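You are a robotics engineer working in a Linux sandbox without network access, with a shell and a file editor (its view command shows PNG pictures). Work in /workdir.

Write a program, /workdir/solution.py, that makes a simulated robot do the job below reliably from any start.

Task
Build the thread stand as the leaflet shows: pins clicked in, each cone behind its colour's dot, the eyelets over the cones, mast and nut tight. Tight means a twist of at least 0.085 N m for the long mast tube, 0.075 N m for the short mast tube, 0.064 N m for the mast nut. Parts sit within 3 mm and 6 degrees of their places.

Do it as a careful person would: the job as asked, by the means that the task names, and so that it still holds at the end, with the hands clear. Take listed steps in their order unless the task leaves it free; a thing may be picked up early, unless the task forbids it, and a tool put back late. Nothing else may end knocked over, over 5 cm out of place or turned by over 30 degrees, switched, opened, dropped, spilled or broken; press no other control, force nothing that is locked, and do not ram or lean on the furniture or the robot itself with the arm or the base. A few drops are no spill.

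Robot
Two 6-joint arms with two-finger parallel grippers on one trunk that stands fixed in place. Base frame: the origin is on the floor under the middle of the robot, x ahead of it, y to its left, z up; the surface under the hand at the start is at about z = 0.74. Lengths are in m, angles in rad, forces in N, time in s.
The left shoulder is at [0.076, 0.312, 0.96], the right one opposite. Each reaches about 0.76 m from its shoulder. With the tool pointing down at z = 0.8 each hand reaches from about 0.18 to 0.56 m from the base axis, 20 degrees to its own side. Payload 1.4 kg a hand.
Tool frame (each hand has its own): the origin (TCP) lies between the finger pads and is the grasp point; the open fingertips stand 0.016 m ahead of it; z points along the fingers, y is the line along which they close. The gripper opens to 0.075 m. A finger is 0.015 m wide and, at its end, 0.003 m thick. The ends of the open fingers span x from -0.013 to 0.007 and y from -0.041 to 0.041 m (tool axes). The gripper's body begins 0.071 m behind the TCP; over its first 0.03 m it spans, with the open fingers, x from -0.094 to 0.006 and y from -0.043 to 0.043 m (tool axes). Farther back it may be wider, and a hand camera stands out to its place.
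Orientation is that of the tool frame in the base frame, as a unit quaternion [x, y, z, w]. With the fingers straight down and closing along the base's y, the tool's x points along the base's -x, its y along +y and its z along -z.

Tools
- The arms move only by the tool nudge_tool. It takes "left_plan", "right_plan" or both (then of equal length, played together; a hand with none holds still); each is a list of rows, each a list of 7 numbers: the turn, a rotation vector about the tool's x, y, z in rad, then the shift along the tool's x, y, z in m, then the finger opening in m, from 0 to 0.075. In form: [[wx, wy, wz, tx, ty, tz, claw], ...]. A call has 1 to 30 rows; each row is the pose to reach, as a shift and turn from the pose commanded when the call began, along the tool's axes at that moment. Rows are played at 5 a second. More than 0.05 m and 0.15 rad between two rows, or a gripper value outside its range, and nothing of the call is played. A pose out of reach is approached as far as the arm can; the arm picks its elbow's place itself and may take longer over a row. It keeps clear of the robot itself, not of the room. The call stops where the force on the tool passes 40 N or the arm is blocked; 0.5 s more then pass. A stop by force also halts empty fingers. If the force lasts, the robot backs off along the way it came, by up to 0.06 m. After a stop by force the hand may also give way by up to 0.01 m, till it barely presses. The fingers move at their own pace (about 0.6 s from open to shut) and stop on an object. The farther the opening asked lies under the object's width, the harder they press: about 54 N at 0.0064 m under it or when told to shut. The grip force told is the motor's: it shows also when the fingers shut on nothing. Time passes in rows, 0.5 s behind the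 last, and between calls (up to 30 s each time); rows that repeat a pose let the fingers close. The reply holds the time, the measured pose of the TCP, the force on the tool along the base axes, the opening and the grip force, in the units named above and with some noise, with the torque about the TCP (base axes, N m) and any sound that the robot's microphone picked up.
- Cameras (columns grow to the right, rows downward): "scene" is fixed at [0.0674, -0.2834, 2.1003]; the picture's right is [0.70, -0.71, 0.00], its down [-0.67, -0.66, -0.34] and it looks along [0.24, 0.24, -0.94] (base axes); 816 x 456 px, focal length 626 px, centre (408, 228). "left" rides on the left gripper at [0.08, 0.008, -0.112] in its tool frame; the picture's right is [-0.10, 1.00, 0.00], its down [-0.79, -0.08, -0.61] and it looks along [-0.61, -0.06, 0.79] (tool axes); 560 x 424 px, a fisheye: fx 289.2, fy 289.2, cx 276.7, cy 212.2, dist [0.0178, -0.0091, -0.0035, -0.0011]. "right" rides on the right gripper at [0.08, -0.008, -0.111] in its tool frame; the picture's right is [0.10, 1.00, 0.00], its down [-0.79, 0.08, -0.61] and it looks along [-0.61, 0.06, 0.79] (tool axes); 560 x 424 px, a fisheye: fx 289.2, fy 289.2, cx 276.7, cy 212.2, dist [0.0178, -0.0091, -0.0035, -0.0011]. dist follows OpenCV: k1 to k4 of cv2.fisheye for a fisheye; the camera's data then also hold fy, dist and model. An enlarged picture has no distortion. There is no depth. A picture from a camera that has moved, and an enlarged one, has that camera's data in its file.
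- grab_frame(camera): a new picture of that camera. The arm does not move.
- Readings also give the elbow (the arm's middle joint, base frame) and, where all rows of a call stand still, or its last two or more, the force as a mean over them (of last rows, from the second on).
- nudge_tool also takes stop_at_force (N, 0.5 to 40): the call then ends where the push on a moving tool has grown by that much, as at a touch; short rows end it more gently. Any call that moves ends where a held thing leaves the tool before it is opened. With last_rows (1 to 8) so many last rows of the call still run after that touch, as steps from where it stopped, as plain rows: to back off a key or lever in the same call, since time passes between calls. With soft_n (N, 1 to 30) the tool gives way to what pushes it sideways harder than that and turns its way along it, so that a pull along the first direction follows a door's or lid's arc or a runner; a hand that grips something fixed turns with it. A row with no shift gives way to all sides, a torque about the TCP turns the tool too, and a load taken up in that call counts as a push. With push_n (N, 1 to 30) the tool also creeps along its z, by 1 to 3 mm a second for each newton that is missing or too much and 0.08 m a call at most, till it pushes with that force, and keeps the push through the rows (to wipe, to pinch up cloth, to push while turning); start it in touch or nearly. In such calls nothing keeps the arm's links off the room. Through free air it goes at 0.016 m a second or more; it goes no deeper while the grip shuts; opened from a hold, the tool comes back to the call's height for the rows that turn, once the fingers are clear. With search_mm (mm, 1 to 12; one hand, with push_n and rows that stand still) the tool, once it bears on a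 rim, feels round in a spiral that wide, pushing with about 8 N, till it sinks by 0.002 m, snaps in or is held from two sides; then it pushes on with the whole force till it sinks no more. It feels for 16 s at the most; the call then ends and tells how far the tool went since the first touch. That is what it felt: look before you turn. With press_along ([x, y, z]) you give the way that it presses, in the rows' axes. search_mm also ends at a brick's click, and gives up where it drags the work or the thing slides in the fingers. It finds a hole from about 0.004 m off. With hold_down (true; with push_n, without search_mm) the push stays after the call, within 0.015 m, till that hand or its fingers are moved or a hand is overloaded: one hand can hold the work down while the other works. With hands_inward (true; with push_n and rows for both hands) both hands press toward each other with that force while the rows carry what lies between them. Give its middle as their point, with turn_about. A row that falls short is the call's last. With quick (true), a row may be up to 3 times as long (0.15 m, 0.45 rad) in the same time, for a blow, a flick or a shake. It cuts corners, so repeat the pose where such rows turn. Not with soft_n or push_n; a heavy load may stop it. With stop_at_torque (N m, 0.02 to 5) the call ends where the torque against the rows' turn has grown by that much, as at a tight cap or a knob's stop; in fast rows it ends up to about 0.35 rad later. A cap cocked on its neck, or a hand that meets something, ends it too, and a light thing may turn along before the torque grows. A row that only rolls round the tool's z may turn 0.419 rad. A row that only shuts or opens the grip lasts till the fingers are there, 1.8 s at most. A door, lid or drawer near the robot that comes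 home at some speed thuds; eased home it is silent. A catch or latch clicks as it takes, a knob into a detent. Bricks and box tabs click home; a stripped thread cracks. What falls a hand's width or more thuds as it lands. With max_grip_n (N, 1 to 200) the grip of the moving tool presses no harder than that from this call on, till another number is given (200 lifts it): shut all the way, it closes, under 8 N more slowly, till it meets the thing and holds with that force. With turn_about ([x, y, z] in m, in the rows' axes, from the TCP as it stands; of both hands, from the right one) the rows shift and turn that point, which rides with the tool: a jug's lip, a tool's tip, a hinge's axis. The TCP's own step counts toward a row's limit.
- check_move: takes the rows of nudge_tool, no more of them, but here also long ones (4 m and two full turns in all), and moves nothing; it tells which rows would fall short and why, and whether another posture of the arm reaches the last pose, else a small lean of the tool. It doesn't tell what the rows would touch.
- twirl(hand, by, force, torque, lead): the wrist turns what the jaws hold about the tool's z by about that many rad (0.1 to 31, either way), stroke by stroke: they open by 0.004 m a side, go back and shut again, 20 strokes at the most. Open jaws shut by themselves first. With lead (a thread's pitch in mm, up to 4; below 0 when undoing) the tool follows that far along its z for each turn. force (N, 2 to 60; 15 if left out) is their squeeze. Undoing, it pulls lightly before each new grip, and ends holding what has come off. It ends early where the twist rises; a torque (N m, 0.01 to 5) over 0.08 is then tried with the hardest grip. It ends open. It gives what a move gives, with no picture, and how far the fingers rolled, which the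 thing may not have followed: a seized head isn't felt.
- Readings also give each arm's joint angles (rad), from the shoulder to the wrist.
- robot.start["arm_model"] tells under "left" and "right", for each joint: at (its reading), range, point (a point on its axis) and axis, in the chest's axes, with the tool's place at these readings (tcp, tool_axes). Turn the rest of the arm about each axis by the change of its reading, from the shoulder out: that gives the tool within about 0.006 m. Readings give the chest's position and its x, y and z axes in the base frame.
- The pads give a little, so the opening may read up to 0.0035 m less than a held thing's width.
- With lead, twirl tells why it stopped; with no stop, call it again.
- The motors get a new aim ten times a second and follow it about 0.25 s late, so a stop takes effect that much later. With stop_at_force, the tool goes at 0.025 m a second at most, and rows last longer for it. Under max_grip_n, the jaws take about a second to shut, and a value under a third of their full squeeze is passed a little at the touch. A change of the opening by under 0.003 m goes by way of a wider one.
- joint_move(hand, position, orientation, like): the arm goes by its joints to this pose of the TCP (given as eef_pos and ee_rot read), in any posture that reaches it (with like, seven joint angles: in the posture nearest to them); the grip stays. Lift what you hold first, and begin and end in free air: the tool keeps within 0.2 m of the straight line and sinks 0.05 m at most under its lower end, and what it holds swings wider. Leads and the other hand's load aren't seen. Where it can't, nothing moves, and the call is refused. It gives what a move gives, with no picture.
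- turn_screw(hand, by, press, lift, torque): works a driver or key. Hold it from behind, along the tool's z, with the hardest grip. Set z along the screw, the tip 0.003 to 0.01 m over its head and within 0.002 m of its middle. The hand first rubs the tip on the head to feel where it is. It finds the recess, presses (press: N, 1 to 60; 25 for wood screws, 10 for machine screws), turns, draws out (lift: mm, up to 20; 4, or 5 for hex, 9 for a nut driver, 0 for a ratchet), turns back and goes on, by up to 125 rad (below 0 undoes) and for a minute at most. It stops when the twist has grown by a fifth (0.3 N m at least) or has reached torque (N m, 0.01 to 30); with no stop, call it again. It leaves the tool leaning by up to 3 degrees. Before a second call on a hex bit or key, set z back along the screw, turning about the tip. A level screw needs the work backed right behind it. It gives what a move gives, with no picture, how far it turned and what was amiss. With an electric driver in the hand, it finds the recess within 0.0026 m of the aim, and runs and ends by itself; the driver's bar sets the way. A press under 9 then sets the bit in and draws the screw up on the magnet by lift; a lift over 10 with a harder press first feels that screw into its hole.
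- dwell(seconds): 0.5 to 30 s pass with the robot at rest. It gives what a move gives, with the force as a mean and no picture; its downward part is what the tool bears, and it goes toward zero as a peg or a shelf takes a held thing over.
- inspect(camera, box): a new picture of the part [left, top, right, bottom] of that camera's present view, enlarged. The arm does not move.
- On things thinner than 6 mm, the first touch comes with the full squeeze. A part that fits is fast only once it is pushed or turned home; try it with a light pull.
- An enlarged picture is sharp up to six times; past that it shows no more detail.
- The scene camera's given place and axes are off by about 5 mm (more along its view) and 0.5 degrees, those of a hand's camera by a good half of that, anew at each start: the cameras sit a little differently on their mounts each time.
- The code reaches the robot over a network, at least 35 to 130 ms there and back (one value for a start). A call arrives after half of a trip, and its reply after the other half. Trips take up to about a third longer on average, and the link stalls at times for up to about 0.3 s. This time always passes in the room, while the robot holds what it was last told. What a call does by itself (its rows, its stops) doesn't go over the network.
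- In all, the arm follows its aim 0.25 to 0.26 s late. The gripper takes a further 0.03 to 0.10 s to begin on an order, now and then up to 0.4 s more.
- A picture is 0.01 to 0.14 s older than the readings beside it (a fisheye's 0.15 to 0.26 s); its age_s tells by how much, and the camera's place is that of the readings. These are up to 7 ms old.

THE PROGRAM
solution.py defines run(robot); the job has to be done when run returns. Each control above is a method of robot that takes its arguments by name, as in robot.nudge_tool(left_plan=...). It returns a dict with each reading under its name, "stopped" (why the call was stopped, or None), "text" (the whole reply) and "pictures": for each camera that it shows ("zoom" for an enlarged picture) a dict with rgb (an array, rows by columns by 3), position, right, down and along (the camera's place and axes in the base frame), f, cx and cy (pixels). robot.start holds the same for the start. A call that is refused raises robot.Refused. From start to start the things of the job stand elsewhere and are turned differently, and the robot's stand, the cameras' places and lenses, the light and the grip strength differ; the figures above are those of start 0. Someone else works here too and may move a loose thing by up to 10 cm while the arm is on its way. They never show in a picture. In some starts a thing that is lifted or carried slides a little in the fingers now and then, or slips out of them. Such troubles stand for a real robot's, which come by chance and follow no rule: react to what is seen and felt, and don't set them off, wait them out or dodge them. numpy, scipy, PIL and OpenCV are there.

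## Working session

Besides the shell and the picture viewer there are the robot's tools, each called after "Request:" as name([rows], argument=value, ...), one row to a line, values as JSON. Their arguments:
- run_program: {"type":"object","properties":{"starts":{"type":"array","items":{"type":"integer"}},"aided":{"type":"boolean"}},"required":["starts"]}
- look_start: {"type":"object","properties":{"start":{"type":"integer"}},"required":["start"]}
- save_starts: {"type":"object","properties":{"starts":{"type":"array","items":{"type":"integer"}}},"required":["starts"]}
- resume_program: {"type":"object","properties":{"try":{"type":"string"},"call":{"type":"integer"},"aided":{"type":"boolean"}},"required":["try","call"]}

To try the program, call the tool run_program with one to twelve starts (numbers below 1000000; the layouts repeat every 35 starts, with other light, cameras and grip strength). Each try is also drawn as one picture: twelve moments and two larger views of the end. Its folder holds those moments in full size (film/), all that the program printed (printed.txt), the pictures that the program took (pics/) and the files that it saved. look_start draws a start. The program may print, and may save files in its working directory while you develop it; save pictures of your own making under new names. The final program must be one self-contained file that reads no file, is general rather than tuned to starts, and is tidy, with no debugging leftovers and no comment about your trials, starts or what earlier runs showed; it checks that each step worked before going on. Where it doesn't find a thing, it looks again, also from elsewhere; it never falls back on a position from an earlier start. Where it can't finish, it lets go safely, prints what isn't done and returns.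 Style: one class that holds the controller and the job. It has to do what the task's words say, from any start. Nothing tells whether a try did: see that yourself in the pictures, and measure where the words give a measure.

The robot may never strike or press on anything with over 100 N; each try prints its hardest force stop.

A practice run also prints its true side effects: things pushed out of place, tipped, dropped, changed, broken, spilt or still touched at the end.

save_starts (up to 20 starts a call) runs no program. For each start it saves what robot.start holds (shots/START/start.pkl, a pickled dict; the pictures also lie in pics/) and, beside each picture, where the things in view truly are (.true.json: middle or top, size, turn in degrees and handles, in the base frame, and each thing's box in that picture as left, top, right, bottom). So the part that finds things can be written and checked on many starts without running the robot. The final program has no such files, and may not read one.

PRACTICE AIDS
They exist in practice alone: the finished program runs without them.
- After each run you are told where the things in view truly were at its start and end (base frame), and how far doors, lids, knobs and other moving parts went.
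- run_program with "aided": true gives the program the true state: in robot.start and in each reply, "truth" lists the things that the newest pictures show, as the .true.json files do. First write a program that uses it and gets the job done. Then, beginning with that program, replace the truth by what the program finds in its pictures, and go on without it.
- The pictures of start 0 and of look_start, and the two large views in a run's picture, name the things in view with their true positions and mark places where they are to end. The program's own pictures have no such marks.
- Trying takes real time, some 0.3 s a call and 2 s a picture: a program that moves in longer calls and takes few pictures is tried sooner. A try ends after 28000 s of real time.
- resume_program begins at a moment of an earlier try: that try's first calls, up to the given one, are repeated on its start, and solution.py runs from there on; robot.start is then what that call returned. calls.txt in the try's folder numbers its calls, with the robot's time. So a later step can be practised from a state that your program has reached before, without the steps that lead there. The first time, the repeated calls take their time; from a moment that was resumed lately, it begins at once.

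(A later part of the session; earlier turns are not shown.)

```bash
cd /workdir; cat src/a_geom.py src/b_marks.py
```

```text
"""Builds the thread stand with two soft arms and their hand cameras.

Everything is worked out in the frame of the stand's base plate: the origin is the middle of
the row of holes, on the plate's top; x points away from the dots and z up.
"""
import itertools
from types import SimpleNamespace as Record

import cv2
import numpy as np
from scipy.optimize import least_squares
from scipy.ndimage import gaussian_filter1d
from scipy.spatial import ConvexHull
from scipy.spatial.transform import Rotation

SIDES = ('left', 'right')
OTHER = {'left': 'right', 'right': 'left'}
UP = np.array([0.0, 0.0, 1.0])
DEG = np.pi / 180
OPEN = 0.075


# ---------------------------------------------------------------- poses

def unit(v):
    v = np.asarray(v, float)
    return v / (np.linalg.norm(v, axis=-1, keepdims=True) + 1e-12)


def spin(vector):
    return Rotation.from_rotvec(vector).as_matrix()


def spin_of(matrix):
    return Rotation.from_matrix(matrix).as_rotvec()


def about(axis, angle):
    """Rotation matrices about coordinate axis 0, 1 or 2, for any array of angles."""
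    angle = np.asarray(angle, float)
    i, j = (axis + 1) % 3, (axis + 2) % 3
    out = np.zeros(angle.shape + (3, 3))
    out[..., axis, axis] = 1
    out[..., i, i] = out[..., j, j] = np.cos(angle)
    out[..., j, i] = np.sin(angle)
    out[..., i, j] = -out[..., j, i]
    return out


def pose(place=(0, 0, 0), turn=np.eye(3)):
    place, turn = np.asarray(place, float), np.asarray(turn, float)
    out = np.zeros(np.broadcast_shapes(place.shape[:-1], turn.shape[:-2]) + (4, 4))
    out[..., :3, :3], out[..., :3, 3], out[..., 3, 3] = turn, place, 1
    return out


def inverse(frame):
    turn = np.swapaxes(frame[..., :3, :3], -1, -2)
    return pose(-(turn @ frame[..., :3, 3:])[..., 0], turn)


def carry(frame, points):
    """Points given in a frame (or in a stack of frames), in that frame's parent."""
    points = np.asarray(points, float)
    if points.ndim == 1:
        return frame[..., :3, :3] @ points + frame[..., :3, 3]
    return points @ np.swapaxes(frame[..., :3, :3], -1, -2) + frame[..., None, :3, 3]


def shifted(frame, by):
    return pose(frame[..., :3, 3] + by, frame[..., :3, :3])


def swung(frame, centre, angle):
    """A frame turned about the vertical through a point."""
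    turn = about(2, angle)
    return pose(centre - turn @ centre, turn) @ frame


def leaning(heading, lean):
    """Tool orientation: fingers down, then leaned toward a heading; they close level."""
    return about(2, heading) @ about(1, np.pi - np.asarray(lean))


def apart(a, b):
    """Distance and angle between two poses."""
    return (np.linalg.norm(a[..., :3, 3] - b[..., :3, 3], axis=-1),
            np.linalg.norm(spin_of(np.swapaxes(a[..., :3, :3], -1, -2) @ b[..., :3, :3]), axis=-1))


def between(a, b, shares):
    shares = np.asarray(shares, float)[:, None]
    turn = spin_of(b[:3, :3] @ a[:3, :3].T)
    return pose(a[:3, 3] + shares * (b[:3, 3] - a[:3, 3]), spin(shares * turn) @ a[:3, :3])


# ---------------------------------------------------------------- the arm's links

def links_of(start, side):
    """Link lengths and joint limits, from the arm model put into its zero posture."""
    model, joints = start['arm_model'][side], [0, 1, 3, 4, 5, 6]
    at, limits, points, axes = (np.array(model[k], float)[joints] for k in ('at', 'range', 'point', 'axis'))
    zero = np.array([0, 0, 0, 0, np.pi / 2, 0])
    frame, where, ways = pose(start['chest position'], np.array(start['chest axes']).T), [], []
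    for point, axis, angle in zip(points, unit(axes), zero - at):
        where.append(carry(frame, point))
        ways.append(frame[:3, :3] @ axis)
        turn = spin(axis * angle)
        frame = frame @ pose(point - turn @ point, turn)
    signs = np.sign([way[k] for way, k in zip(ways, (2, 1, 1, 1, 0, 2))])
    wrist = np.array([where[5][0], where[5][1], where[4][2]])
    flat = np.array([1, 0, 1])
    return Record(foot=np.array([*where[0][:2], where[1][2]]), shoulder=where[1][0] - where[0][0],
                  upper=(where[2] - where[1]) * flat, fore=(where[3] - where[2]) * flat,
                  neck=(wrist - where[3]) * flat, hand=carry(frame, model['tcp']) - wrist,
                  limits=np.sort((limits - zero[:, None]) * signs[:, None], axis=1))


def forward(links, q, joints=False):
    """Tool poses for joint angles; with joints, also shoulder, elbow and both wrist points."""
    q = np.asarray(q, float)
    plane, pitch = about(2, q[..., 0]), np.cumsum(q[..., 1:4], axis=-1)
    chain = [links.foot + plane[..., 0] * links.shoulder]
    for k, link in enumerate((links.upper, links.fore, links.neck)):
        turn = plane @ about(1, pitch[..., k])
        chain.append(chain[-1] + turn @ link)
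    turn = turn @ about(0, q[..., 4]) @ about(2, q[..., 5])
    tool = pose(chain[-1] + turn @ links.hand, turn)
    return (tool, np.stack(chain, axis=-2)) if joints else tool


def backward(links, tool):
    """Joint angles for tool poses, and the room left to the nearest limit (negative: out of reach)."""
    wrist = tool[..., :3, 3] - tool[..., :3, :3] @ links.hand - links.foot
    heading = np.arctan2(wrist[..., 1], wrist[..., 0])
    local = about(2, -heading) @ tool[..., :3, :3]
    pitch = np.arctan2(local[..., 0, 2], local[..., 2, 2]) % (2 * np.pi)
    wag = np.arcsin(np.clip(-local[..., 1, 2], -1, 1))
    roll = np.arctan2(local[..., 1, 0], local[..., 1, 1])
    neck = about(1, pitch) @ links.neck
    out = np.hypot(wrist[..., 0], wrist[..., 1]) - links.shoulder - neck[..., 0]
    rise = wrist[..., 2] - neck[..., 2]
    a, b, span = np.linalg.norm(links.upper), np.linalg.norm(links.fore), np.hypot(out, rise)
    bend = np.arccos(np.clip((span ** 2 - a * a - b * b) / (2 * a * b), -1, 1))
    lift = np.arctan2(out, rise) - np.arctan2(b * np.sin(bend), a + b * np.cos(bend))
    upper, fore = (np.arctan2(link[0], link[2]) for link in (links.upper, links.fore))
    shoulder, elbow = lift - upper, bend - fore + upper
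    q = np.stack([heading, shoulder, elbow, pitch - shoulder - elbow, wag, roll], axis=-1)
    room = np.minimum(q - links.limits[:, 0], links.limits[:, 1] - q).min(axis=-1)
    room = np.minimum(room, np.where(span < a + b, bend - 0.25, -0.25 + 5 * (a + b - span)))
    return q, np.minimum(room, 3 * (np.hypot(wrist[..., 0], wrist[..., 1]) - 0.1))


# ---------------------------------------------------------------- cameras

def to_pixels(view, local):
    """Pixels of points given in the camera's own axes."""
    if view.bend is None:
        return local[..., :2] / np.maximum(local[..., 2:], 1e-4) * view.f + view.centre
    off = np.hypot(local[..., 0], local[..., 1]) + 1e-12
    angle = np.minimum(np.arctan2(off, local[..., 2]), 1.45)
    return local[..., :2] * (angle * np.polyval(view.bend, angle ** 2) / off * view.f)[..., None] + view.centre


def project(view, points):
    return to_pixels(view, (np.asarray(points) - view.pose[:3, 3]) @ view.pose[:3, :3])


def local_rays(view, pixels):
    flat = (np.asarray(pixels, float) - view.centre) / view.f
    if view.bend is None:
        return unit(np.concatenate([flat, np.ones_like(flat[..., :1])], axis=-1))
    off = angle = np.linalg.norm(flat, axis=-1, keepdims=True) + 1e-12
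    for _ in range(6):
        angle = off / np.polyval(view.bend, angle ** 2)
    return np.concatenate([flat * np.sin(angle) / off, np.cos(angle)], axis=-1)


def rays(view, pixels):
    return local_rays(view, pixels) @ view.pose[:3, :3].T


def on_level(view, pixels, height):
    way = rays(view, pixels)
    return view.pose[:3, 3] + way * (height - view.pose[2, 3]) / np.minimum(way[..., 2:], -1e-3)


def in_picture(view, pixels, margin=3):
    size = np.array(view.rgb.shape[1::-1])
    inside = ((pixels > margin) & (pixels < size - 1 - margin)).all(axis=-1)
    return inside if view.bend is None else inside & (np.linalg.norm(pixels - view.centre, axis=-1) < view.f - margin)


def sample(image, pixels):
    """An image's values at a two-dimensional array of pixels."""
    pixels = np.asarray(pixels, np.float32)
    return cv2.remap(image, pixels[..., 0], pixels[..., 1], cv2.INTER_LINEAR, borderMode=cv2.BORDER_REPLICATE)


def view_of(picture):
    axes = np.array([picture['right'], picture['down'], picture['along']], float).T
    bend = np.r_[np.asarray(picture['dist'])[::-1], 1] if picture.get('model') == 'fisheye' else None
    return Record(rgb=np.asarray(picture['rgb'], np.float32), f=float(picture['f']), bend=bend,
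                  centre=np.array([picture['cx'], picture['cy']], float),
                  told=pose(picture['position'], Rotation.from_matrix(axes).as_matrix()))


# ---------------------------------------------------------------- the base plate's marks

COLOURS = ('yellow', 'green', 'red', 'blue')
HOLES = np.array([[0.0, 0.065 * k, 0.0] for k in (1.5, 0.5, -0.5, -1.5)])
MARKS = np.vstack([HOLES - [0.036, 0, 0], HOLES])
MARK_KINDS = COLOURS + ('hole',) * 4
MARK_RADII = (0.006,) * 4 + (0.004,) * 4


def colour_name(share):
    """Names a spot by its red, green and blue as shares of the white around it."""
    red, green, blue = share
    if max(share) - min(share) < 0.1:
        return 'hole'
    if red > max(0.7, blue + 0.2) and green > blue + 0.15:
        return 'yellow'
    if red > max(green + 0.1, blue):
        return 'red'
    if blue > max(green, red + 0.1):
        return 'blue'
    return 'green' if green > red else 'hole'


def spots(rgb, size):
    """Spots up to size pixels wide on plain white: middle, colour name, area and roundness."""
    pale = cv2.GaussianBlur(rgb.min(axis=2), (0, 0), 0.6)
    ground = cv2.morphologyEx(pale, cv2.MORPH_CLOSE, np.ones((size, size), np.uint8))
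    count, labels, boxes, _ = cv2.connectedComponentsWithStats(((pale < 0.72 * ground) & (ground > 70)).astype(np.uint8))
    found = []
    for label, (x, y, w, h, area) in enumerate(boxes[1:count], 1):
        rim = 4 + min(w, h) // 9
        if area < max(4, 0.4 * w * h) or min(x, y, pale.shape[1] - x - w, pale.shape[0] - y - h) < rim:
            continue
        window = np.s_[y - rim:y + h + rim, x - rim:x + w + rim]
        inside, patch = labels[window] == label, rgb[window]
        away = cv2.distanceTransform((~inside).astype(np.uint8), cv2.DIST_L2, 3)
        ring = patch[(away > rim / 2 - 0.1) & (away < rim - 0.5)]
        white = np.median(ring, axis=0)
        if white.min() < max(70, 0.7 * white.max()) or np.percentile(ring.min(axis=1), 10) < 0.8 * white.min():
            continue
        dark = np.maximum(1 - (patch / white).min(axis=2), 1e-3)
        core = inside & (dark >= np.percentile(dark[inside], 50))
        weight = np.clip((dark / np.median(dark[core]) - 0.2) / 0.6, 0, 1) * (away < rim / 2)
        grid = np.mgrid[window][::-1].reshape(2, -1)
        widths = np.linalg.eigvalsh(np.cov(grid, aweights=weight.ravel()))
        found.append(Record(at=grid @ weight.ravel() / weight.sum(), area=weight.sum(),
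                            kind=colour_name(np.median(patch[core] / white, axis=0)),
                            round=np.sqrt(max(widths[0], 0) / widths[1])))
    return found


def plate_in(view, height):
    """The plate's pose in a view's frame, from the pattern of its marks alone; None if not there."""
    found = spots(view.rgb, 41)
    if len(found) < 6:
        return None
    places = on_level(view, np.array([s.at for s in found]), height)[:, :2] @ [1, 1j]
    marks, alike = MARKS[:, :2] @ [1, 1j], np.array([[s.kind == kind for s in found] for kind in MARK_KINDS])
    best, answer = 4.5, None
    for a, b in itertools.combinations(range(4), 2):
        for i, j in itertools.product(np.flatnonzero(alike[a]), np.flatnonzero(alike[b])):
            scale = (places[j] - places[i]) / (marks[b] - marks[a])
            origin = places[i] - scale * marks[a]
            miss = (np.abs((origin + scale * marks)[:, None] - places) + ~alike).min(axis=1)
            score = np.clip(1.2 - miss / 0.012, 0, 1).sum()
            if 0.8 < abs(scale) < 1.25 and score > best:
                best, answer = score, pose([origin.real, origin.imag, height], about(2, np.angle(scale)))
    return answer


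def match_marks(view):
    """Pairs marks with spots where the camera's pose may be off by several degrees."""
    found = spots(view.rgb, 41)
    if len(found) < 5:
        return [], None
    pixels = np.array([s.at for s in found])
    seen, due = rays(view, pixels), unit(MARKS - view.pose[:3, 3])
    alike = np.array([[s.kind == kind for s in found] for kind in MARK_KINDS])
    best, answer = 3.5, ([], None)
    for (a, i), (b, j) in itertools.combinations(np.argwhere(alike & (due @ seen.T > np.cos(0.15))), 2):
        if a == b or i == j:
            continue
        turn = Rotation.align_vectors(due[[a, b]], seen[[i, j]])[0]
        miss = np.linalg.norm(due[:, None] - turn.apply(seen), axis=2) + ~alike
        score = np.clip(1 - miss.min(axis=1) / 0.04, 0, 1).sum()
        if score > best and turn.magnitude() < 0.16:
            hits = np.flatnonzero(miss.min(axis=1) < 0.03)
            best, answer = score, (list(hits), pixels[miss[hits].argmin(axis=1)])
    return answer


def measure_marks(view, wanted):
    """The pixels of those wanted marks that show whole near where they are due."""
    step, half = 0.0004, 40
    grid = np.pad((np.mgrid[:2 * half + 1, :2 * half + 1][::-1].transpose(1, 2, 0) - half) * step, ((0, 0), (0, 0), (0, 1)))
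    hits, pixels = [], []
    for k in wanted:
        sight = MARKS[k] - view.pose[:3, 3]
        size = 2 * MARK_RADII[k] * view.f * -sight[2] / (sight @ sight)
        if size < 2.5 or not in_picture(view, project(view, MARKS[k] + grid[20:61:40, 20:61:40])).all():
            continue
        for spot in spots(sample(view.rgb, project(view, MARKS[k] + grid)), 51):
            off = np.r_[(spot.at - half) * step, 0]
            share = spot.area * step ** 2 / (np.pi * MARK_RADII[k] ** 2)
            if spot.kind == MARK_KINDS[k] and 0.75 < share < 1.4 and spot.round > 0.8 and np.linalg.norm(off) < 0.007:
                hits.append(k)
                pixels.append(project(view, MARKS[k] + off))
    return hits, np.array(pixels)
```

```bash
cd /workdir; cat src/c_shapes.py src/m_class.py; cat dev.py an.py tile.py build.sh
```

```text
# ---------------------------------------------------------------- shapes (given in mm, kept in m)

def turned(profile, at=(0, 0)):
    """A convex piece turned about z from (height, radius) pairs: its corners, finely and coarsely."""
    def corners(count, swell):
        angles = np.arange(count) * 2 * np.pi / count
        return np.array([[at[0] + swell * r * np.cos(a), at[1] + swell * r * np.sin(a), z] for z, r in profile for a in angles])
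    ends = (profile[0], profile[-1])
    fine, slope = corners(40, 1.0), (ends[1][1] - ends[0][1]) / (ends[1][0] - ends[0][0])
    bulge = max(r - ends[0][1] - slope * (z - ends[0][0]) for z, r in profile)
    profile = [(z, r + bulge) for z, r in ends]
    return fine, corners(12, 1.02)


def block(xs, ys, zs):
    return (np.array(list(itertools.product(xs, ys, zs)), float),) * 2


def faces_of(corners):
    """The planes that bound a convex piece, always fourteen of them."""
    planes = ConvexHull(np.asarray(corners, float) / 1000).equations
    return np.resize(planes[np.unique(planes.round(4) + 0.0, axis=0, return_index=True)[1]], (14, 4))


def shape_of(*pieces, **more):
    """A shape's solid pieces, and points along its edges with the two faces that meet there."""
    edges = []
    for number, (corners, _) in enumerate(pieces):
        hull = ConvexHull(corners / 1000)
        for a, neighbours in enumerate(hull.neighbors):
            for b in neighbours[neighbours > a]:
                one, two = hull.equations[[a, b], :3]
                if one @ two < 0.9999:
                    start, end = hull.points[np.intersect1d(hull.simplices[a], hull.simplices[b])]
                    count = max(1, round(np.linalg.norm(end - start) / 0.002))
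                    edges += [[*start + (end - start) * (k + 0.5) / count, *unit(end - start), *one, *two, number,
                               np.linalg.norm(end - start) / count] for k in range(count)]
    edges, corners = np.array(edges), np.vstack([piece[0] for piece in pieces]) / 1000
    return Record(points=edges[:, :3], along=edges[:, 3:6], faces=(edges[:, 6:9], edges[:, 9:12]), piece=edges[:, 12].astype(int),
                  lengths=edges[:, 13], solids=np.array([faces_of(piece[1]) for piece in pieces]), corners=corners,
                  middle=(corners.min(axis=0) + corners.max(axis=0)) / 2, height=corners[:, 2].max(), **more)


EYELET_REACH, ARM_HALF = 0.045, 0.108
SHAPES = {
    'long tube': shape_of(turned([(0, 8.4), (115, 8.4)]), turned([(115, 3.8), (125.7, 3.8), (127, 2.8)]), shade=0),
    'short tube': shape_of(turned([(0, 7), (80, 7)]), turned([(80, 2.8), (102.7, 2.8), (104, 2)]), shade=0),
    'pin': shape_of(turned([(0, 2.8), (1.2, 3.8), (12, 3.8)]), turned([(12, 7.5), (15.5, 7.5)]),
                    turned([(15.5, 3.9), (95.5, 3.9), (97, 2.6)]), shade=0),
    'holder': shape_of(turned([(0, 19), (2, 19), (34, 13.5)]), shade=1),
    'cone': shape_of(turned([(0, 22), (6, 22)]), turned([(6, 25), (9, 26), (87, 18.5), (90, 16.5)]),
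                     turned([(90, 12), (100, 11)]), shade=0),
    'nut': shape_of(turned([(0, 10), (2, 12), (13, 12), (14, 11)]), shade=1),
    'arm': shape_of(turned([(0, 9), (14, 9)]), block((-6, 6), (-108, -6), (3, 11)), block((-6, 6), (6, 108), (3, 11)),
                    *(turned([(5.5, 6), (8.5, 6)], (-45, y)) for y in HOLES[:, 1] * 1000), shade=0),
}


def solids_at(solids, frame):
    normals = solids[..., :3] @ frame[:3, :3].T
    return np.concatenate([normals, solids[..., 3:] - normals @ frame[:3, 3:]], axis=-1)


def finger_solids(gap):
    """The two fingers and the gripper's body, in the tool's frame."""
    tip = [(x, y, z) for z, back, thick in ((16, -7, 3), (-5, -28, 8)) for x in (6, back) for y in (0, thick)]
    root = [(x, y, z) for z, back, thick in ((-5, -28, 8), (-33, -60, 24)) for x in (6, back) for y in (0, thick)]
    pieces = [(np.array(piece) + [0, 500 * gap, 0]) * [1, sign, 1]
              for piece in (tip, root, block((-92, 6), (0, 30), (-33, -60))[0]) for sign in (1, -1)]
    return np.array([faces_of(piece) for piece in pieces + [block((-94, 6), (-48, 48), (-55, -200))[0]]])


def blocked(solids, eye, points, swell, through=1.0):
    """Which solids stand between the eye and each point (through above 1: also behind it)."""
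    start = solids[..., :3] @ eye + solids[..., 3] - swell
    rate = np.einsum('skd,nd->nsk', solids[..., :3], points - eye)
    cross = -start / np.where(np.abs(rate) < 1e-9, 1e-9, rate)
    enter = np.where(rate <= -1e-9, cross, 0).max(axis=2)
    return enter < np.minimum(np.where(rate > -1e-9, cross, through).min(axis=2), through)


# ---------------------------------------------------------------- fitting outlines to pictures

def outline(shape, frame, view, screens):
    """A shape's outline where the view shows it: points, pixels, and the outward direction there."""
    eye = carry(inverse(frame), view.pose[:3, 3])
    sight = eye - shape.points
    keep = np.flatnonzero(((sight * shape.faces[0]).sum(axis=1) > 0) != ((sight * shape.faces[1]).sum(axis=1) > 0))
    own = blocked(shape.solids, eye, shape.points[keep], 0.0003, 3.0)
    own[np.arange(len(keep)), shape.piece[keep]] = False
    keep = keep[~own.any(axis=1)]
    points = carry(frame, shape.points[keep])
    pixels = project(view, points)
    along = project(view, points + 0.001 * shape.along[keep] @ frame[:3, :3].T) - pixels
    outward = project(view, points + 0.001 * (shape.faces[0] + shape.faces[1])[keep] @ frame[:3, :3].T) - pixels
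    normals = unit(along[:, ::-1] * [1, -1])
    normals *= np.sign((normals * outward).sum(axis=1, keepdims=True))
    scale = view.f / np.linalg.norm(sight[keep], axis=1)
    weights = np.minimum(np.linalg.norm(along, axis=1) * shape.lengths[keep] * 1000 / np.maximum(3, 0.002 * scale), 1)
    shown = in_picture(view, pixels, 6) & ((points - view.pose[:3, 3]) @ view.pose[:3, 2] > 0.02)
    if len(screens) and shown.any():
        shown[shown] = ~blocked(screens, view.pose[:3, 3], points[shown], 0.0012, 0.985).any(axis=1)
    return Record(points=points[shown], pixels=pixels[shown], normals=normals[shown], weights=weights[shown], scale=scale[shown])


def edge_strength(view, pixels, normals, reach, shade):
    """How much of an edge lies at each half pixel along the normals, from 0 to 1.
    With shade 1 only edges that grow brighter outward count."""
    offsets = np.arange(-2 * reach - 2, 2 * reach + 3) / 2
    line = pixels[:, None] + normals[:, None] * offsets[:, None]
    side = normals[:, None, ::-1] * [1, -1]
    strip = np.log(sum(sample(view.rgb, line + k * side) for k in (-1, 0, 1)) / 3 + 25)
    slope = gaussian_filter1d(strip, 1.6 if view.bend is not None else 2.4, axis=1, order=1, mode='nearest')[:, 2:-2] * 2
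    size = np.sqrt((slope ** 2).mean(axis=2) + 3 * slope.var(axis=2))
    if shade:
        size *= slope.mean(axis=2) * shade > 0
    ridge = np.maximum(size - gaussian_filter1d(size, 3, axis=1, mode='nearest'), 0)
    return ridge / (0.008 + cv2.dilate(ridge, np.ones((1, 9), np.uint8))) * np.tanh(size / (0.12 if shade else 0.05)) ** 0.5


def best_shift(strength, slopes, weights, search):
    """The parameters (in units of their spreads) that lay most outline points on edges.
    slopes tells by how many pixels each of them moves each point along its normal."""
    rows, half = np.arange(len(strength)), strength.shape[1] // 2
    offsets = (np.arange(strength.shape[1]) - half) / 2
    count, starts = slopes.shape[1], np.zeros((1, slopes.shape[1]))
    if search:
        spread = np.linalg.norm(slopes, axis=1).mean()
        wide = cv2.dilate(strength, np.ones((1, 2 * int(1 + spread / 4) + 1), np.uint8))
        tries = np.random.default_rng(0).normal(size=(3000, count)) * np.linspace(0.2, 1.3, 3000)[:, None]
        cells = np.clip(np.rint(2 * tries @ slopes.T).astype(int) + half, 0, 2 * half)
        order = np.argsort(0.5 * (tries ** 2).sum(axis=1) - wide[rows, cells] @ weights)
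        for shift in tries[order[:60]]:
            if len(starts) < 7 and np.abs((starts - shift) @ slopes.T).mean(axis=1).min() > 1 + spread / 6:
                starts = np.vstack([starts, shift])
    best = None
    for shift in starts:
        for width in (3, 2, 1.5, 1, 1, 0.8, 0.8) if search else (1.5, 1, 1, 0.8, 0.8, 0.8):
            due = slopes @ shift
            pull = strength * np.exp(-0.5 * ((offsets - due[:, None]) / width) ** 2)
            mass = pull.sum(axis=1) + 1e-9
            trust = weights * mass / (mass + 0.7)
            grip = slopes.T @ (slopes * trust[:, None]) / width ** 2 + np.eye(count)
            target = due + 1.4 * (pull @ offsets / mass - due)
            shift = np.linalg.solve(grip, slopes.T @ (trust * target) / width ** 2)
        hits = (strength * (np.abs(offsets - (slopes @ shift)[:, None]) < 0.8)).max(axis=1)
        score = hits @ weights - 0.5 * shift @ shift
        if best is None or score > best.score:
            best = Record(shift=shift, score=score, share=hits @ weights / weights.sum(), grip=grip)
    return best


def fit_shape(shape, frame, sights, moves):
    """Fits a shape's pose to views. sights holds (view, solids that may hide it); moves holds the ways
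    the pose may be off, each a shift and a turn about the shape's middle of a likely size.
    Gives the pose, the share of the outline that lies on edges, and how much outline was seen."""
    moves = np.array(moves, float)
    best = Record(frame=frame, share=0.0, seen=0.0, score=0.0)
    for search in (True, False):
        middle, parts = carry(frame, shape.middle), []
        for view, screens in sights:
            line = outline(shape, frame, view, screens)
            if line.weights.sum() > 3:
                moved = line.points + 0.01 * (moves[:, None, :3] + np.cross(moves[:, None, 3:], line.points - middle))
                line.slopes = (100 * (project(view, moved) - line.pixels) * line.normals).sum(axis=2).T
                parts.append((view, line))
        if not parts:
            return best
        slopes = np.vstack([np.c_[line.slopes, np.outer(line.scale * (0.0005 if shape.shade else 0.0002), np.eye(len(parts))[k])]
                            for k, (_, line) in enumerate(parts)])
        reach = int(np.clip(2.5 * np.linalg.norm(slopes, axis=1).max(), 6, 70)) if search else 6
        strength = np.vstack([edge_strength(view, line.pixels, line.normals, reach, shape.shade) for view, line in parts])
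        weights = np.concatenate([line.weights for _, line in parts])
        best = best_shift(strength, slopes, weights, search)
        step = best.shift[:len(moves)] @ moves
        frame = pose(middle + step[:3], spin(step[3:])) @ pose(-middle) @ frame
        best.frame, best.seen = frame, weights.sum()
    return best


def slides(*sizes):
    return [[*np.eye(3)[k] * size, 0, 0, 0] for k, size in enumerate(sizes) if size]


def tilts(*sizes):
    return [[0, 0, 0, *np.eye(3)[k] * size] for k, size in enumerate(sizes) if size]


# ---------------------------------------------------------------- the controller and the job

class Unfinished(Exception):
    pass


def true_frames(arm, q, fit):
    """Where the tool and the camera truly are at these read joint angles, by a fit of the arm's errors."""
    tool = arm.root @ forward(arm.links, q + joint_errors(arm, q, fit))
    tool[..., :3, 3] += fit[6:9]
    return tool, tool @ pose(fit[9:12]) @ arm.mount @ pose(turn=spin(fit[12:15]))


def joint_errors(arm, q, fit):
    """Fixed offsets, and sag that grows with each pitch joint's lever to the hand's weight."""
    tool, chain = forward(arm.links, q, joints=True)
    lever = (chain[..., 3:, :] + 0.06 * tool[..., None, :3, 2] - chain[..., :3, :])[..., :2]
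    errors = np.zeros(np.shape(q)) + fit[:6]
    errors[..., 1:4] += fit[15:18] * (lever[..., 0] * np.cos(q[..., :1]) + lever[..., 1] * np.sin(q[..., :1]))
    return errors


FIT_SPREAD = np.r_[np.array([8, 1, 1, 3, 2, 2]) * DEG, [0.06] * 3, [0.003] * 3, [0.35 * DEG] * 3, [0.02] * 3]


class ThreadStandBuilder:

    def __init__(self, robot):
        self.robot = robot
        self.reply = robot.start
        self.arms = {}
        for side in SIDES:
            model = robot.start['arm_model'][side]
            chest = pose(robot.start['chest position'], np.array(robot.start['chest axes']).T)
            tool = chest @ pose(model['tcp'], Rotation.from_matrix(np.array(model['tool_axes']).T).as_matrix())
            self.arms[side] = Record(links=links_of(robot.start, side), root=np.eye(4), fit=np.zeros(18), sightings=[],
                                     mount=inverse(tool) @ view_of(robot.start['pictures'][side]).told,
                                     aim=tool, opening=OPEN, held=None)

    # ------------------------------------------------------------ readings

    def call(self, name, **arguments):
        reply = getattr(self.robot, name)(**arguments)
        if 'left_eef_pos' in reply:
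            self.reply = reply
        return reply

    def read(self, side):
        return pose(self.reply[side + '_eef_pos'], Rotation.from_quat(self.reply[side + '_ee_rot']).as_matrix())

    def gap(self, side):
        return self.reply[side + '_finger_gap']

    def to_true(self, side, read):
        arm = self.arms[side]
        return true_frames(arm, backward(arm.links, read)[0], arm.fit)[0]

    def joints_for(self, side, tool):
        """The joint angles to be read where the tool truly has these poses, and the room to their limits."""
        arm = self.arms[side]
        q, room = backward(arm.links, inverse(arm.root) @ shifted(tool, -arm.fit[6:9]))
        q = q - joint_errors(arm, q, arm.fit)
        return q, np.minimum(room, np.minimum(q - arm.links.limits[:, 0], arm.links.limits[:, 1] - q).min(axis=-1))

    def to_read(self, side, tool):
        return forward(self.arms[side].links, self.joints_for(side, tool)[0])

    def tool(self, side):
        return self.to_true(side, self.read(side))

    def aim(self, side):
        return self.to_true(side, self.arms[side].aim)

    # ------------------------------------------------------------ moving

    def play(self, side, poses, opening=None, pace=1.0, **options):
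        """Takes the tool through true poses, with one opening or one for each. True if nothing stopped it."""
        arm = self.arms[side]
        poses = np.reshape(poses, (-1, 4, 4))
        openings = np.broadcast_to(arm.opening if opening is None else opening, len(poses))
        rows, last = [], arm.aim
        for goal, width in zip(self.to_read(side, poses), openings):
            distance, angle = apart(last, goal)
            count = max(1, int(np.ceil(max(distance / 0.049, angle / 0.147) / pace)))
            rows += [(step, width) for step in between(last, goal, np.arange(1, count + 1) / count)]
            last = goal
        while rows:
            steps = inverse(arm.aim) @ np.array([step for step, _ in rows[:30]])
            turns = spin_of(steps[:, :3, :3])
            count = int(np.argmax(np.r_[np.linalg.norm(turns, axis=1), 9] > 2.8))
            plan = np.c_[turns, steps[:, :3, 3], [width for _, width in rows[:30]]][:count]
            reply = self.call('nudge_tool', **{side + '_plan': plan.tolist()}, **options)
            (arm.aim, arm.opening), rows = rows[count - 1], rows[count:]
            if reply['stopped']:
                arm.aim = self.read(side)
                return False
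        return True

    def jump(self, side, read):
        self.call('joint_move', hand=side, position=read[:3, 3].tolist(),
                  orientation=Rotation.from_matrix(read[:3, :3]).as_quat().tolist())
        self.arms[side].aim = read

    # ------------------------------------------------------------ looking

    def place_view(self, view):
        arm = self.arms[view.side]
        view.tool, view.pose = true_frames(arm, view.q, arm.fit)
        return view

    def take(self, side, box=None):
        if box is None:
            view = view_of(self.call('grab_frame', camera=side)['pictures'][side])
        else:
            view = view_of(self.call('inspect', camera=side, box=[int(round(v)) for v in box])['pictures']['zoom'])
        arm = self.arms[side]
        view.side, view.gap = side, self.gap(side)
        view.q = backward(arm.links, view.told @ inverse(arm.mount))[0]
        if box is None:
            arm.lens = view
        return self.place_view(view)

    def zoom(self, side, points, margin=12):
        """An enlarged picture that shows these points."""
        arm = self.arms[side]
        camera = true_frames(arm, backward(arm.links, self.read(side))[0], arm.fit)[1]
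        pixels = to_pixels(arm.lens, carry(inverse(camera), np.reshape(points, (-1, 3))))
        size = np.array(arm.lens.rgb.shape[1::-1])
        low = np.clip(pixels.min(axis=0) - margin, 0, size - 30)
        return self.take(side, [*low, *np.clip(pixels.max(axis=0) + margin, low + 30, size)])

    def add_sighting(self, view, marks, pixels):
        """Fits the arm's errors anew, leaning most on these latest marks."""
        arm = self.arms[view.side]
        arm.sightings.append(Record(q=view.q, points=MARKS[marks], rays=local_rays(view, pixels)))
        self.refit(view.side)
        self.place_view(view)

    def refit(self, side):
        arm = self.arms[side]
        q = np.array([s.q for s in arm.sightings])
        owner = np.concatenate([[k] * len(s.points) for k, s in enumerate(arm.sightings)])
        points, seen = (np.vstack([getattr(s, name) for s in arm.sightings]) for name in ('points', 'rays'))
        spread = np.where(owner == len(q) - 1, 0.0005, 0.002)[:, None]

        def misses(scaled):
            cameras = true_frames(arm, q, scaled * FIT_SPREAD)[1][owner]
            due = unit(np.einsum('nij,ni->nj', cameras[:, :3, :3], points - cameras[:, :3, 3]))
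            return np.r_[((due - seen) / spread).ravel(), scaled]

        arm.fit = least_squares(misses, arm.fit / FIT_SPREAD, max_nfev=8).x * FIT_SPREAD
import pickle,time,sys
import numpy as np
np.set_printoptions(precision=4,suppress=True,linewidth=200)
def logged(cls):
    class Dev(cls):
        def __init__(s,robot):
            s.log=[]; super().__init__(robot)
        def call(s,name,**a):
            r=super().call(name,**a); s.log.append((name,a,{k:v for k,v in r.items() if k!='pictures'})); return r
        def take(s,side,box=None):
            v=super().take(side,box); v.n=len(s.log); s.__dict__.setdefault('shots',[]).append(v); return v
        def dump(s):
            out=[]
            for v in s.__dict__.get('shots',[]):
                d=dict(v.__dict__); d['rgb']=d['rgb'].astype(np.uint8); out.append(d)
            pickle.dump(dict(start=s.robot.start,log=s.log,views=out,arms={k:{a:b for a,b in v.__dict__.items() if a!='lens'} for k,v in s.arms.items()}),open('log.pkl','wb'))
    return Dev
import sys; sys.path.insert(0,'/workdir')
from core import *
import core,pickle
from tile import tile
np.set_printoptions(precision=3,suppress=True,linewidth=200)
def loadrun(run):
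    D=pickle.load(open(f'/workdir/runs/{run}/log.pkl','rb'))
    b=ThreadStandBuilder(Record(start=D['start']))
    for s in SIDES: b.arms[s].__dict__.update(D['arms'][s])
    V=[]
    for d in D['views']:
        v=Record(**d); v.rgb=v.rgb.astype(np.float32); V.append(v)
        if v.bend is not None: b.arms[v.side].lens=v
    return b,V,D['log']
def bgr(a): return np.clip(a,0,255).astype(np.uint8)[:,:,::-1].copy()
def sideview(v,origin,ex,ey,xr,yr,res,grid=0.01,gain=1):
    xs=np.arange(xr[0],xr[1],res); ys=np.arange(yr[1],yr[0],-res)
    P=np.array(origin)+xs[None,:,None]*np.array(ex)+ys[:,None,None]*np.array(ey)
    im=bgr(255*(np.maximum(sample(v.rgb,project(v,P)),0)/255)**(1/gain))
    ov=im.copy()
    for k in range(int(np.ceil(xr[0]/grid)),int(xr[1]/grid)+1):
        x=int(round((k*grid-xr[0])/res)); cv2.line(ov,(x,0),(x,len(ys)),(0,255,255) if k else (0,0,255),1); cv2.putText(im,'%d'%round(k*grid*1000),(x+1,10),0,0.33,(255,0,255),1);cv2.putText(ov,'%d'%round(k*grid*1000),(x+1,10),0,0.33,(255,0,255),1)
    for k in range(int(np.ceil(yr[0]/grid)),int(yr[1]/grid)+1):
        y=int(round((yr[1]-k*grid)/res)); cv2.line(ov,(0,y),(len(xs),y),(0,255,255) if k else (0,0,255),1); cv2.putText(im,'%d'%round(k*grid*1000),(1,y-1),0,0.33,(255,0,255),1);cv2.putText(ov,'%d'%round(k*grid*1000),(1,y-1),0,0.33,(255,0,255),1)
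    return cv2.addWeighted(im,0.7,ov,0.3,0)
import sys,cv2,numpy as np
def tile(files,out,cols=2,scale=1.0,label=True):
    ims=[]
    for f in files:
        im=cv2.imread(f) if isinstance(f,str) else f
        if scale!=1: im=cv2.resize(im,None,fx=scale,fy=scale,interpolation=cv2.INTER_AREA if scale<1 else cv2.INTER_CUBIC)
        if label and isinstance(f,str): cv2.putText(im,f.split('/')[-1][:-4],(3,14),0,0.5,(0,0,255),1)
        ims.append(im)
    h=max(i.shape[0] for i in ims); w=max(i.shape[1] for i in ims)
    rows=(len(ims)+cols-1)//cols
    o=np.zeros((rows*h,cols*w,3),np.uint8)
    for k,i in enumerate(ims): o[k//cols*h:k//cols*h+i.shape[0],k%cols*w:k%cols*w+i.shape[1]]=i
    cv2.imwrite(out,o)
if __name__=='__main__':
    tile(sys.argv[4:],sys.argv[1],int(sys.argv[2]),float(sys.argv[3]))
#!/bin/bash
cd /workdir; cat src/[a-z]_*.py > core.py
```

```bash
cd /workdir; cat solution.py e8.py tab.py cam.py; ls runs runs/007_start4 runs/007_start4/pics start0/pics
```

```text
import sys; sys.path.insert(0,'/workdir')
from core import *
from dev import *
def gaze(b,side,cam,target,heading):
    # tool pose with camera at cam, looking toward target on the image column through the centre, target ~20deg above centre
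    d=unit(np.array(target)-cam); dep=np.arcsin(-d[2]); lean=np.pi/2-dep-18*DEG
    R=leaning(np.arctan2(d[1],d[0]),lean)
    return pose(np.array(cam)-R@b.arms[side].mount[:3,3],R)
def run(robot):
    b=logged(ThreadStandBuilder)(robot)
    try:
        for side,sg in (('left',1),('right',-1)): b.jump(side,pose([0.28,0.42*sg,0.99],leaning(0.3*sg,0.2)))
        P=None
        for side,sg in (('left',1),('right',-1)):
            b.jump(side,pose([0.34,0.08*sg,0.99],leaning(-0.3*sg,0.15)))
            v=b.take(side); v.pose=v.told; P=plate_in(v,0.767); print(side,P)
            b.arms[side].root=inverse(P); b.place_view(v); b.add_sighting(v,*match_marks(v))
            for cam in [(-0.2,0.12,0.25),(-0.14,0.0,0.2),(-0.05,0.2,0.25),(-0.22,-0.1,0.2),(-0.1,0.1,0.3),(-0.16,0.2,0.2)]:
                T=gaze(b,side,np.array(cam)*[1,sg,1],[0,0,0],0)
                if b.joints_for(side,T)[1]<0.02: print('skip',cam); continue
                b.play(side,[T,T]); v=b.take(side); i,p=match_marks(v)
                e=np.abs(project(v,MARKS[i])-p).max() if i else None
                if i: b.add_sighting(v,i,p)
                print(cam,len(i),e,np.degrees(b.arms[side].fit[:6]),b.arms[side].fit[6:12]*1000)
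            if side=='left':
                b.play(side,[gaze(b,side,np.array([-0.13,0.2,0.15]),[0.03,0.2,0.05],0)]*2); b.take(side)
                b.zoom(side,[[0.005,0.18,-0.016],[0.005,0.18,0.085]]); b.zoom(side,[[0.075,0.28,-0.016],[0.055,0.252,0.01]],20)
                b.play(side,[gaze(b,side,np.array([-0.2,0.05,0.13]),[-0.1,0.0,0.0],0)]*2); b.take(side)
                b.zoom(side,[[-0.09,0.0,0.0],[-0.14,0.032,0.0]],25); b.zoom(side,[[0.045,0,0],[0.045,0,0.012]],40); b.zoom(side,[[0,0.0325,0]],40)
            else:
                b.play(side,[gaze(b,side,np.array([-0.08,-0.10,0.16]),[0.045,-0.2,0.05],0)]*2); b.take(side)
                b.zoom(side,[[0.045,-0.18,0.08],[0.045,-0.18,0.115]],20); b.zoom(side,[[0.045,-0.25,0.05],[0.045,-0.25,0.09]],20)
                b.zoom(side,[[0.045,-0.18,-0.016],[0.045,-0.18,0.115]]); b.zoom(side,[[-0.055,-0.18,-0.016],[-0.055,-0.18,0.085]],50)
            b.jump(side,pose([0.28,0.42*sg,0.99],leaning(0.3*sg,0.2)))
        # the hands look at each other
        O=-b.arms['left'].root[:3,3]
        R=leaning(-np.pi/2,52*DEG); b.play('left',[pose(np.array([0.30,0.26,1.06])-O-R@b.arms['left'].mount[:3,3],R)]*2)
        for hd,ln,g in [(0,0,0.075),(0,0,0.01),(90,0,0.075),(90,0,0.017),(0,40,0.075)]:
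            T=pose(np.array([0.30,-0.10,0.97])-O,leaning(hd*DEG,ln*DEG))
            b.play('right',[T]*4,g); v=b.zoom('left',carry(T,np.array([[0.12,0,0.03],[-0.12,0,0.03],[0.12,0,-0.26],[-0.12,0,-0.26],[0,0.1,-0.1],[0,-0.1,-0.1]])),2); v.other=b.tool('right'); v.othergap=b.gap('right')
            v=b.zoom('left',carry(T,np.array([[0.05,0,0.03],[-0.06,0,0.03],[0.05,0,-0.09],[-0.06,0,-0.09],[0,0.06,-0.05],[0,-0.06,-0.05]])),2); v.other=b.tool('right'); v.othergap=b.gap('right')
            b.take('right'); b.take('right',[150,130,410,300])
    finally: b.dump()
from an import *
import time
D=pickle.load(open('placed.pkl','rb'))
for s,(W,parts) in D.items():
    for w in W: w.rgb=w.rgb.astype(np.float32)
    for k,(n,F,t) in enumerate(parts):
        if t['tilt']: continue
        others=np.vstack([solids_at(SHAPES[m].solids,G) for j,(m,G,_) in enumerate(parts) if j!=k])
        S=[(w,np.vstack([others,solids_at(finger_solids(0.075),w.tool)])) for w in W]
        t0=time.time(); r=fit_shape(SHAPES[n],F,S,slides(0.003,0.003,0.002))
        print(s,'%-10s'%n,F[:3,3],(r.frame[:3,3]-F[:3,3])*1000,'share %.2f seen %d t %.1f'%(r.share,r.seen,time.time()-t0))
import json,pickle,glob
import numpy as np
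for s in range(35):
    things={}
    for c in ['scene','left','right']:
        for t in json.load(open(f'shots/{s}/pics/000_{c}.true.json'))['things']:
            things[(t['name'],tuple(t['centre']))]=t
    st=pickle.load(open(f'shots/{s}/start.pkl','rb'))
    p=st['pictures']['scene']
    print('==',s,'cam',p['position'],p['f'],p['rgb'].shape,'L',st['left_eef_pos'],'R',st['right_eef_pos'],'chest',st['chest position'])
    by={}
    for (n,c),t in things.items(): by.setdefault(n,[]).append((c,t['yaw'],t['tilt']))
    for n in sorted(by): print('   ',n,' '.join(f'({c[0]:.3f},{c[1]:.3f},{c[2]:.3f};{y:.0f},{ti})' for c,y,ti in by[n]))
import numpy as np, cv2, json, pickle
from scipy.spatial.transform import Rotation as Rot
class Cam:
    def __init__(s,d):
        s.rgb=d.get('rgb'); s.p=np.array(d['position'],float)
        s.R=Rot.from_matrix(np.array([d['right'],d['down'],d['along']],float).T).as_matrix()
        s.f=d['f']; s.c=np.array([d['cx'],d['cy']]); s.k=np.array(d['dist']) if d.get('model')=='fisheye' else None
    def pc(s,X):
        if s.k is None: return X[...,:2]/X[...,2:]*s.f+s.c
        r=np.hypot(X[...,0],X[...,1])+1e-12; t=np.arctan2(r,X[...,2]); t2=t*t
        d=t*(1+t2*(s.k[0]+t2*(s.k[1]+t2*(s.k[2]+t2*s.k[3]))))
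        return X[...,:2]*(d/r*s.f)[...,None]+s.c
    def proj(s,X): return s.pc((np.asarray(X)-s.p)@s.R)
    def rc(s,uv):
        m=(np.asarray(uv,float)-s.c)/s.f
        if s.k is None: v=np.concatenate([m,np.ones(m.shape[:-1]+(1,))],-1); return v/np.linalg.norm(v,axis=-1,keepdims=True)
        d=np.linalg.norm(m,axis=-1)+1e-12; t=d.copy()
        for _ in range(8):
            t2=t*t; t=d/(1+t2*(s.k[0]+t2*(s.k[1]+t2*(s.k[2]+t2*s.k[3]))))
        return np.concatenate([m*(np.sin(t)/d)[...,None],np.cos(t)[...,None]],-1)
    def ray(s,uv): return s.rc(uv)@s.R.T
    def onz(s,uv,z):
        r=s.ray(uv); return s.p+r*((z-s.p[2])/r[...,2:])
    def ortho(s,x0,x1,y0,y1,z,res):
        X,Y=np.meshgrid(x1-res*np.arange(round((x1-x0)/res)),y1-res*np.arange(round((y1-y0)/res)),indexing="ij")
        uv=s.proj(np.stack([X,Y,np.full_like(X,z)],-1)).astype(np.float32)
        return cv2.remap(s.rgb,uv[...,0],uv[...,1],cv2.INTER_CUBIC)
def load(path):
    d=json.load(open(path[:-4]+'.json')); d['rgb']=cv2.imread(path)[:,:,::-1].copy(); return Cam(d)
def truth(s):
    things={}
    for c in ['scene','left','right']:
        for t in json.load(open(f'/workdir/shots/{s}/pics/000_{c}.true.json'))['things']: things[(t['name'],tuple(t['centre']))]=t
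    return list(things.values())
def origin(s):
    for t in truth(s):
        if t['name']=='long mast tube': return np.array([t['centre'][0]-0.05,t['centre'][1]+0.18,0])
runs:
002_start1
004_start10
005_start0
006_start12
006_start20
006_start4
007_start4

runs/007_start4:
calls.txt
film
film.png
log.pkl
pics
printed.txt
solution.py

runs/007_start4/pics:
000_left.json
000_left.png
000_right.json
000_right.png
000_scene.json
000_scene.png
004_left.json
004_left.png
007_left.json
007_left.png
009_left.json
009_left.png
011_left.json
011_left.png
014_left.json
014_left.png
016_left.json
016_left.png
018_left.json
018_left.png
021_left.json
021_left.png
022_zoom.json
022_zoom.png
023_zoom.json
023_zoom.png
025_left.json
025_left.png
026_zoom.json
026_zoom.png
027_zoom.json
027_zoom.png
028_zoom.json
028_zoom.png
032_right.json
032_right.png
034_right.json
034_right.png
036_right.json
036_right.png
039_right.json
039_right.png
041_right.json
041_right.png
044_right.json
044_right.png
046_right.json
046_right.png
048_right.json
048_right.png
049_zoom.json
049_zoom.png
051_zoom.json
051_zoom.png
052_zoom.json
052_zoom.png
053_zoom.json
053_zoom.png
058_zoom.json
058_zoom.png
059_zoom.json
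059_zoom.png
060_right.json
060_right.png
061_zoom.json
061_zoom.png
063_zoom.json
063_zoom.png
064_zoom.json
064_zoom.png
065_right.json
065_right.png
066_zoom.json
066_zoom.png
069_zoom.json
069_zoom.png
070_zoom.json
070_zoom.png
071_right.json
071_right.png
072_zoom.json
072_zoom.png
074_zoom.json
074_zoom.png
075_zoom.json
075_zoom.png
076_right.json
076_right.png
077_zoom.json
077_zoom.png
080_zoom.json
080_zoom.png
081_zoom.json
081_zoom.png
082_right.json
082_right.png
083_zoom.json
083_zoom.png

start0/pics:
000_left.json
000_left.png
000_right.json
000_right.png
000_scene.json
000_scene.png
```

View /workdir/start0/pics/000_scene.png

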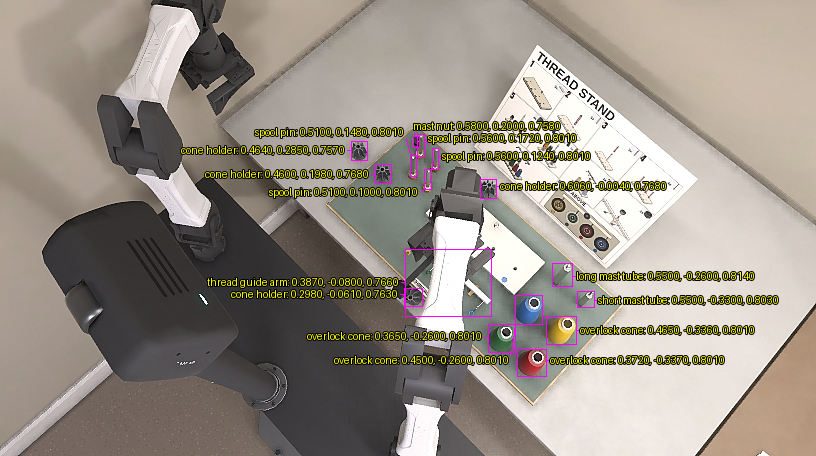

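```bash
cd /workdir; python tile.py /tmp/t1.png 4 0.7 runs/007_start4/pics/{021_left,022_zoom,023_zoom,025_left,026_zoom,027_zoom,028_zoom,048_right,049_zoom,051_zoom,052_zoom,053_zoom}.png; python tab.py | head -40
```

```text
== 0 cam [ 0.0674 -0.2834  2.1003] 626.4 (456, 816, 3) L [0.2498, 0.4707, 1.0254] R [0.3219, -0.0879, 0.9717] chest [-0.0001, -0.0001, 0.9598]
    cone holder (0.460,0.198,0.768;-91,0) (0.464,0.285,0.757;-86,0) (0.606,-0.004,0.768;-175,0) (0.298,-0.061,0.763;-134,21)
    long mast tube (0.550,-0.260,0.814;-90,0)
    mast nut (0.580,0.200,0.758;-90,0)
    overlock cone (0.465,-0.336,0.801;-63,0) (0.365,-0.260,0.801;-90,0) (0.372,-0.337,0.801;-99,0) (0.450,-0.260,0.801;-90,0)
    short mast tube (0.550,-0.330,0.803;-90,0)
    spool pin (0.510,0.100,0.801;-90,0) (0.510,0.148,0.801;-90,0) (0.560,0.124,0.801;-90,0) (0.560,0.172,0.801;-90,0)
    thread guide arm (0.387,-0.080,0.766;-90,0)
== 1 cam [0.2694 0.5085 1.6417] 569.8 (456, 816, 3) L [0.3127, 0.2414, 0.9712] R [0.2933, -0.4054, 0.9697] chest [-0.0, -0.0, 0.9598]
    cone holder (0.298,0.250,0.763;-159,21) (0.319,0.034,0.768;-150,0) (0.297,0.164,0.762;140,20) (0.513,0.318,0.757;78,0)
    long mast tube (0.550,-0.210,0.814;-90,0)
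    mast nut (0.580,0.250,0.758;-90,0)
    overlock cone (0.450,-0.295,0.801;-90,0) (0.365,-0.210,0.801;-90,0) (0.365,-0.295,0.801;-90,0) (0.450,-0.210,0.801;-90,0)
    short mast tube (0.550,-0.280,0.803;-90,0)
    spool pin (0.510,0.150,0.801;-90,0) (0.510,0.198,0.801;-90,0) (0.560,0.174,0.801;-90,0) (0.560,0.222,0.801;-90,0)
    thread guide arm (0.387,-0.030,0.766;-90,0)
== 2 cam [ 0.1045 -0.1379  2.0825] 626.4 (456, 816, 3) L [0.315, 0.1121, 0.9716] R [0.3023, -0.1417, 1.0145] chest [-0.0001, 0.0001, 0.9601]
    cone holder (0.399,0.019,0.768;16,0) (0.295,0.128,0.757;-2,0) (0.549,0.210,0.762;-19,19) (0.353,0.125,0.768;23,0)
    long mast tube (0.550,-0.310,0.814;-90,0)
    mast nut (0.580,0.150,0.758;-90,0)
    overlock cone (0.450,-0.395,0.801;-90,0) (0.365,-0.310,0.801;-90,0) (0.365,-0.395,0.801;-90,0) (0.450,-0.310,0.801;-90,0)
    short mast tube (0.550,-0.380,0.803;-90,0)
    spool pin (0.510,0.050,0.801;-90,0) (0.510,0.098,0.801;-90,0) (0.560,0.074,0.801;-90,0) (0.560,0.122,0.801;-90,0)
    thread guide arm (0.387,-0.130,0.766;-90,0)
== 3 cam [ 0.0018 -1.0152  1.5492] 626.4 (456, 816, 3) L [0.3364, 0.2083, 0.9712] R [0.321, -0.0957, 0.9715] chest [0.0, 0.0001, 0.96]
    cone holder (0.566,0.286,0.757;32,0) (0.294,0.090,0.757;135,0) (0.297,-0.110,0.762;40,20) (0.388,0.175,0.768;26,0)
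    long mast tube (0.550,-0.260,0.814;-90,0)
    mast nut (0.580,0.200,0.758;-90,0)
    overlock cone (0.450,-0.345,0.801;-90,0) (0.375,-0.269,0.801;65,0) (0.365,-0.345,0.801;-90,0) (0.450,-0.260,0.801;-90,0)
    short mast tube (0.550,-0.330,0.803;-90,0)
    spool pin (0.510,0.100,0.801;-90,0) (0.510,0.148,0.801;-90,0) (0.560,0.124,0.801;-90,0) (0.560,0.172,0.801;-90,0)
    thread guide arm (0.387,-0.080,0.766;-90,0)
== 4 cam [ 0.1023 -0.1511  1.7431] 519.1 (456, 816, 3) L [0.3007, 0.2557, 0.994] R [0.2703, -0.0376, 0.9715] chest [0.0001, 0.0002, 0.9601]
    cone holder (0.227,0.220,0.768;98,0) (0.408,0.268,0.768;13,0) (0.204,0.017,0.764;175,31) (0.301,0.289,0.768;20,0)
    long mast tube (0.450,-0.210,0.814;-90,0)
    mast nut (0.467,0.262,0.758;-172,0)
    overlock cone (0.350,-0.295,0.801;-90,0) (0.265,-0.210,0.801;-90,0) (0.265,-0.295,0.801;-90,0) (0.350,-0.210,0.801;-90,0)
    short mast tube (0.450,-0.280,0.803;-90,0)
    spool pin (0.410,0.150,0.801;-90,0) (0.410,0.198,0.801;-90,0) (0.460,0.174,0.801;-90,0) (0.460,0.222,0.801;-90,0)
    thread guide arm (0.287,-0.030,0.766;-90,0)Traceback (most recent call last):
  File "/workdir/tab.py", line 13, in <module>
    for n in sorted(by): print('   ',n,' '.join(f'({c[0]:.3f},{c[1]:.3f},{c[2]:.3f};{y:.0f},{ti})' for c,y,ti in by[n]))
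                         ~~~~~^^^^^^^^^^^^^^^^^^^^^^^^^^^^^^^^^^^^^^^^^^^^^^^^^^^^^^^^^^^^^^^^^^^^^^^^^^^^^^^^^^^^^^^^^^
BrokenPipeError: [Errno 32] Broken pipe
```

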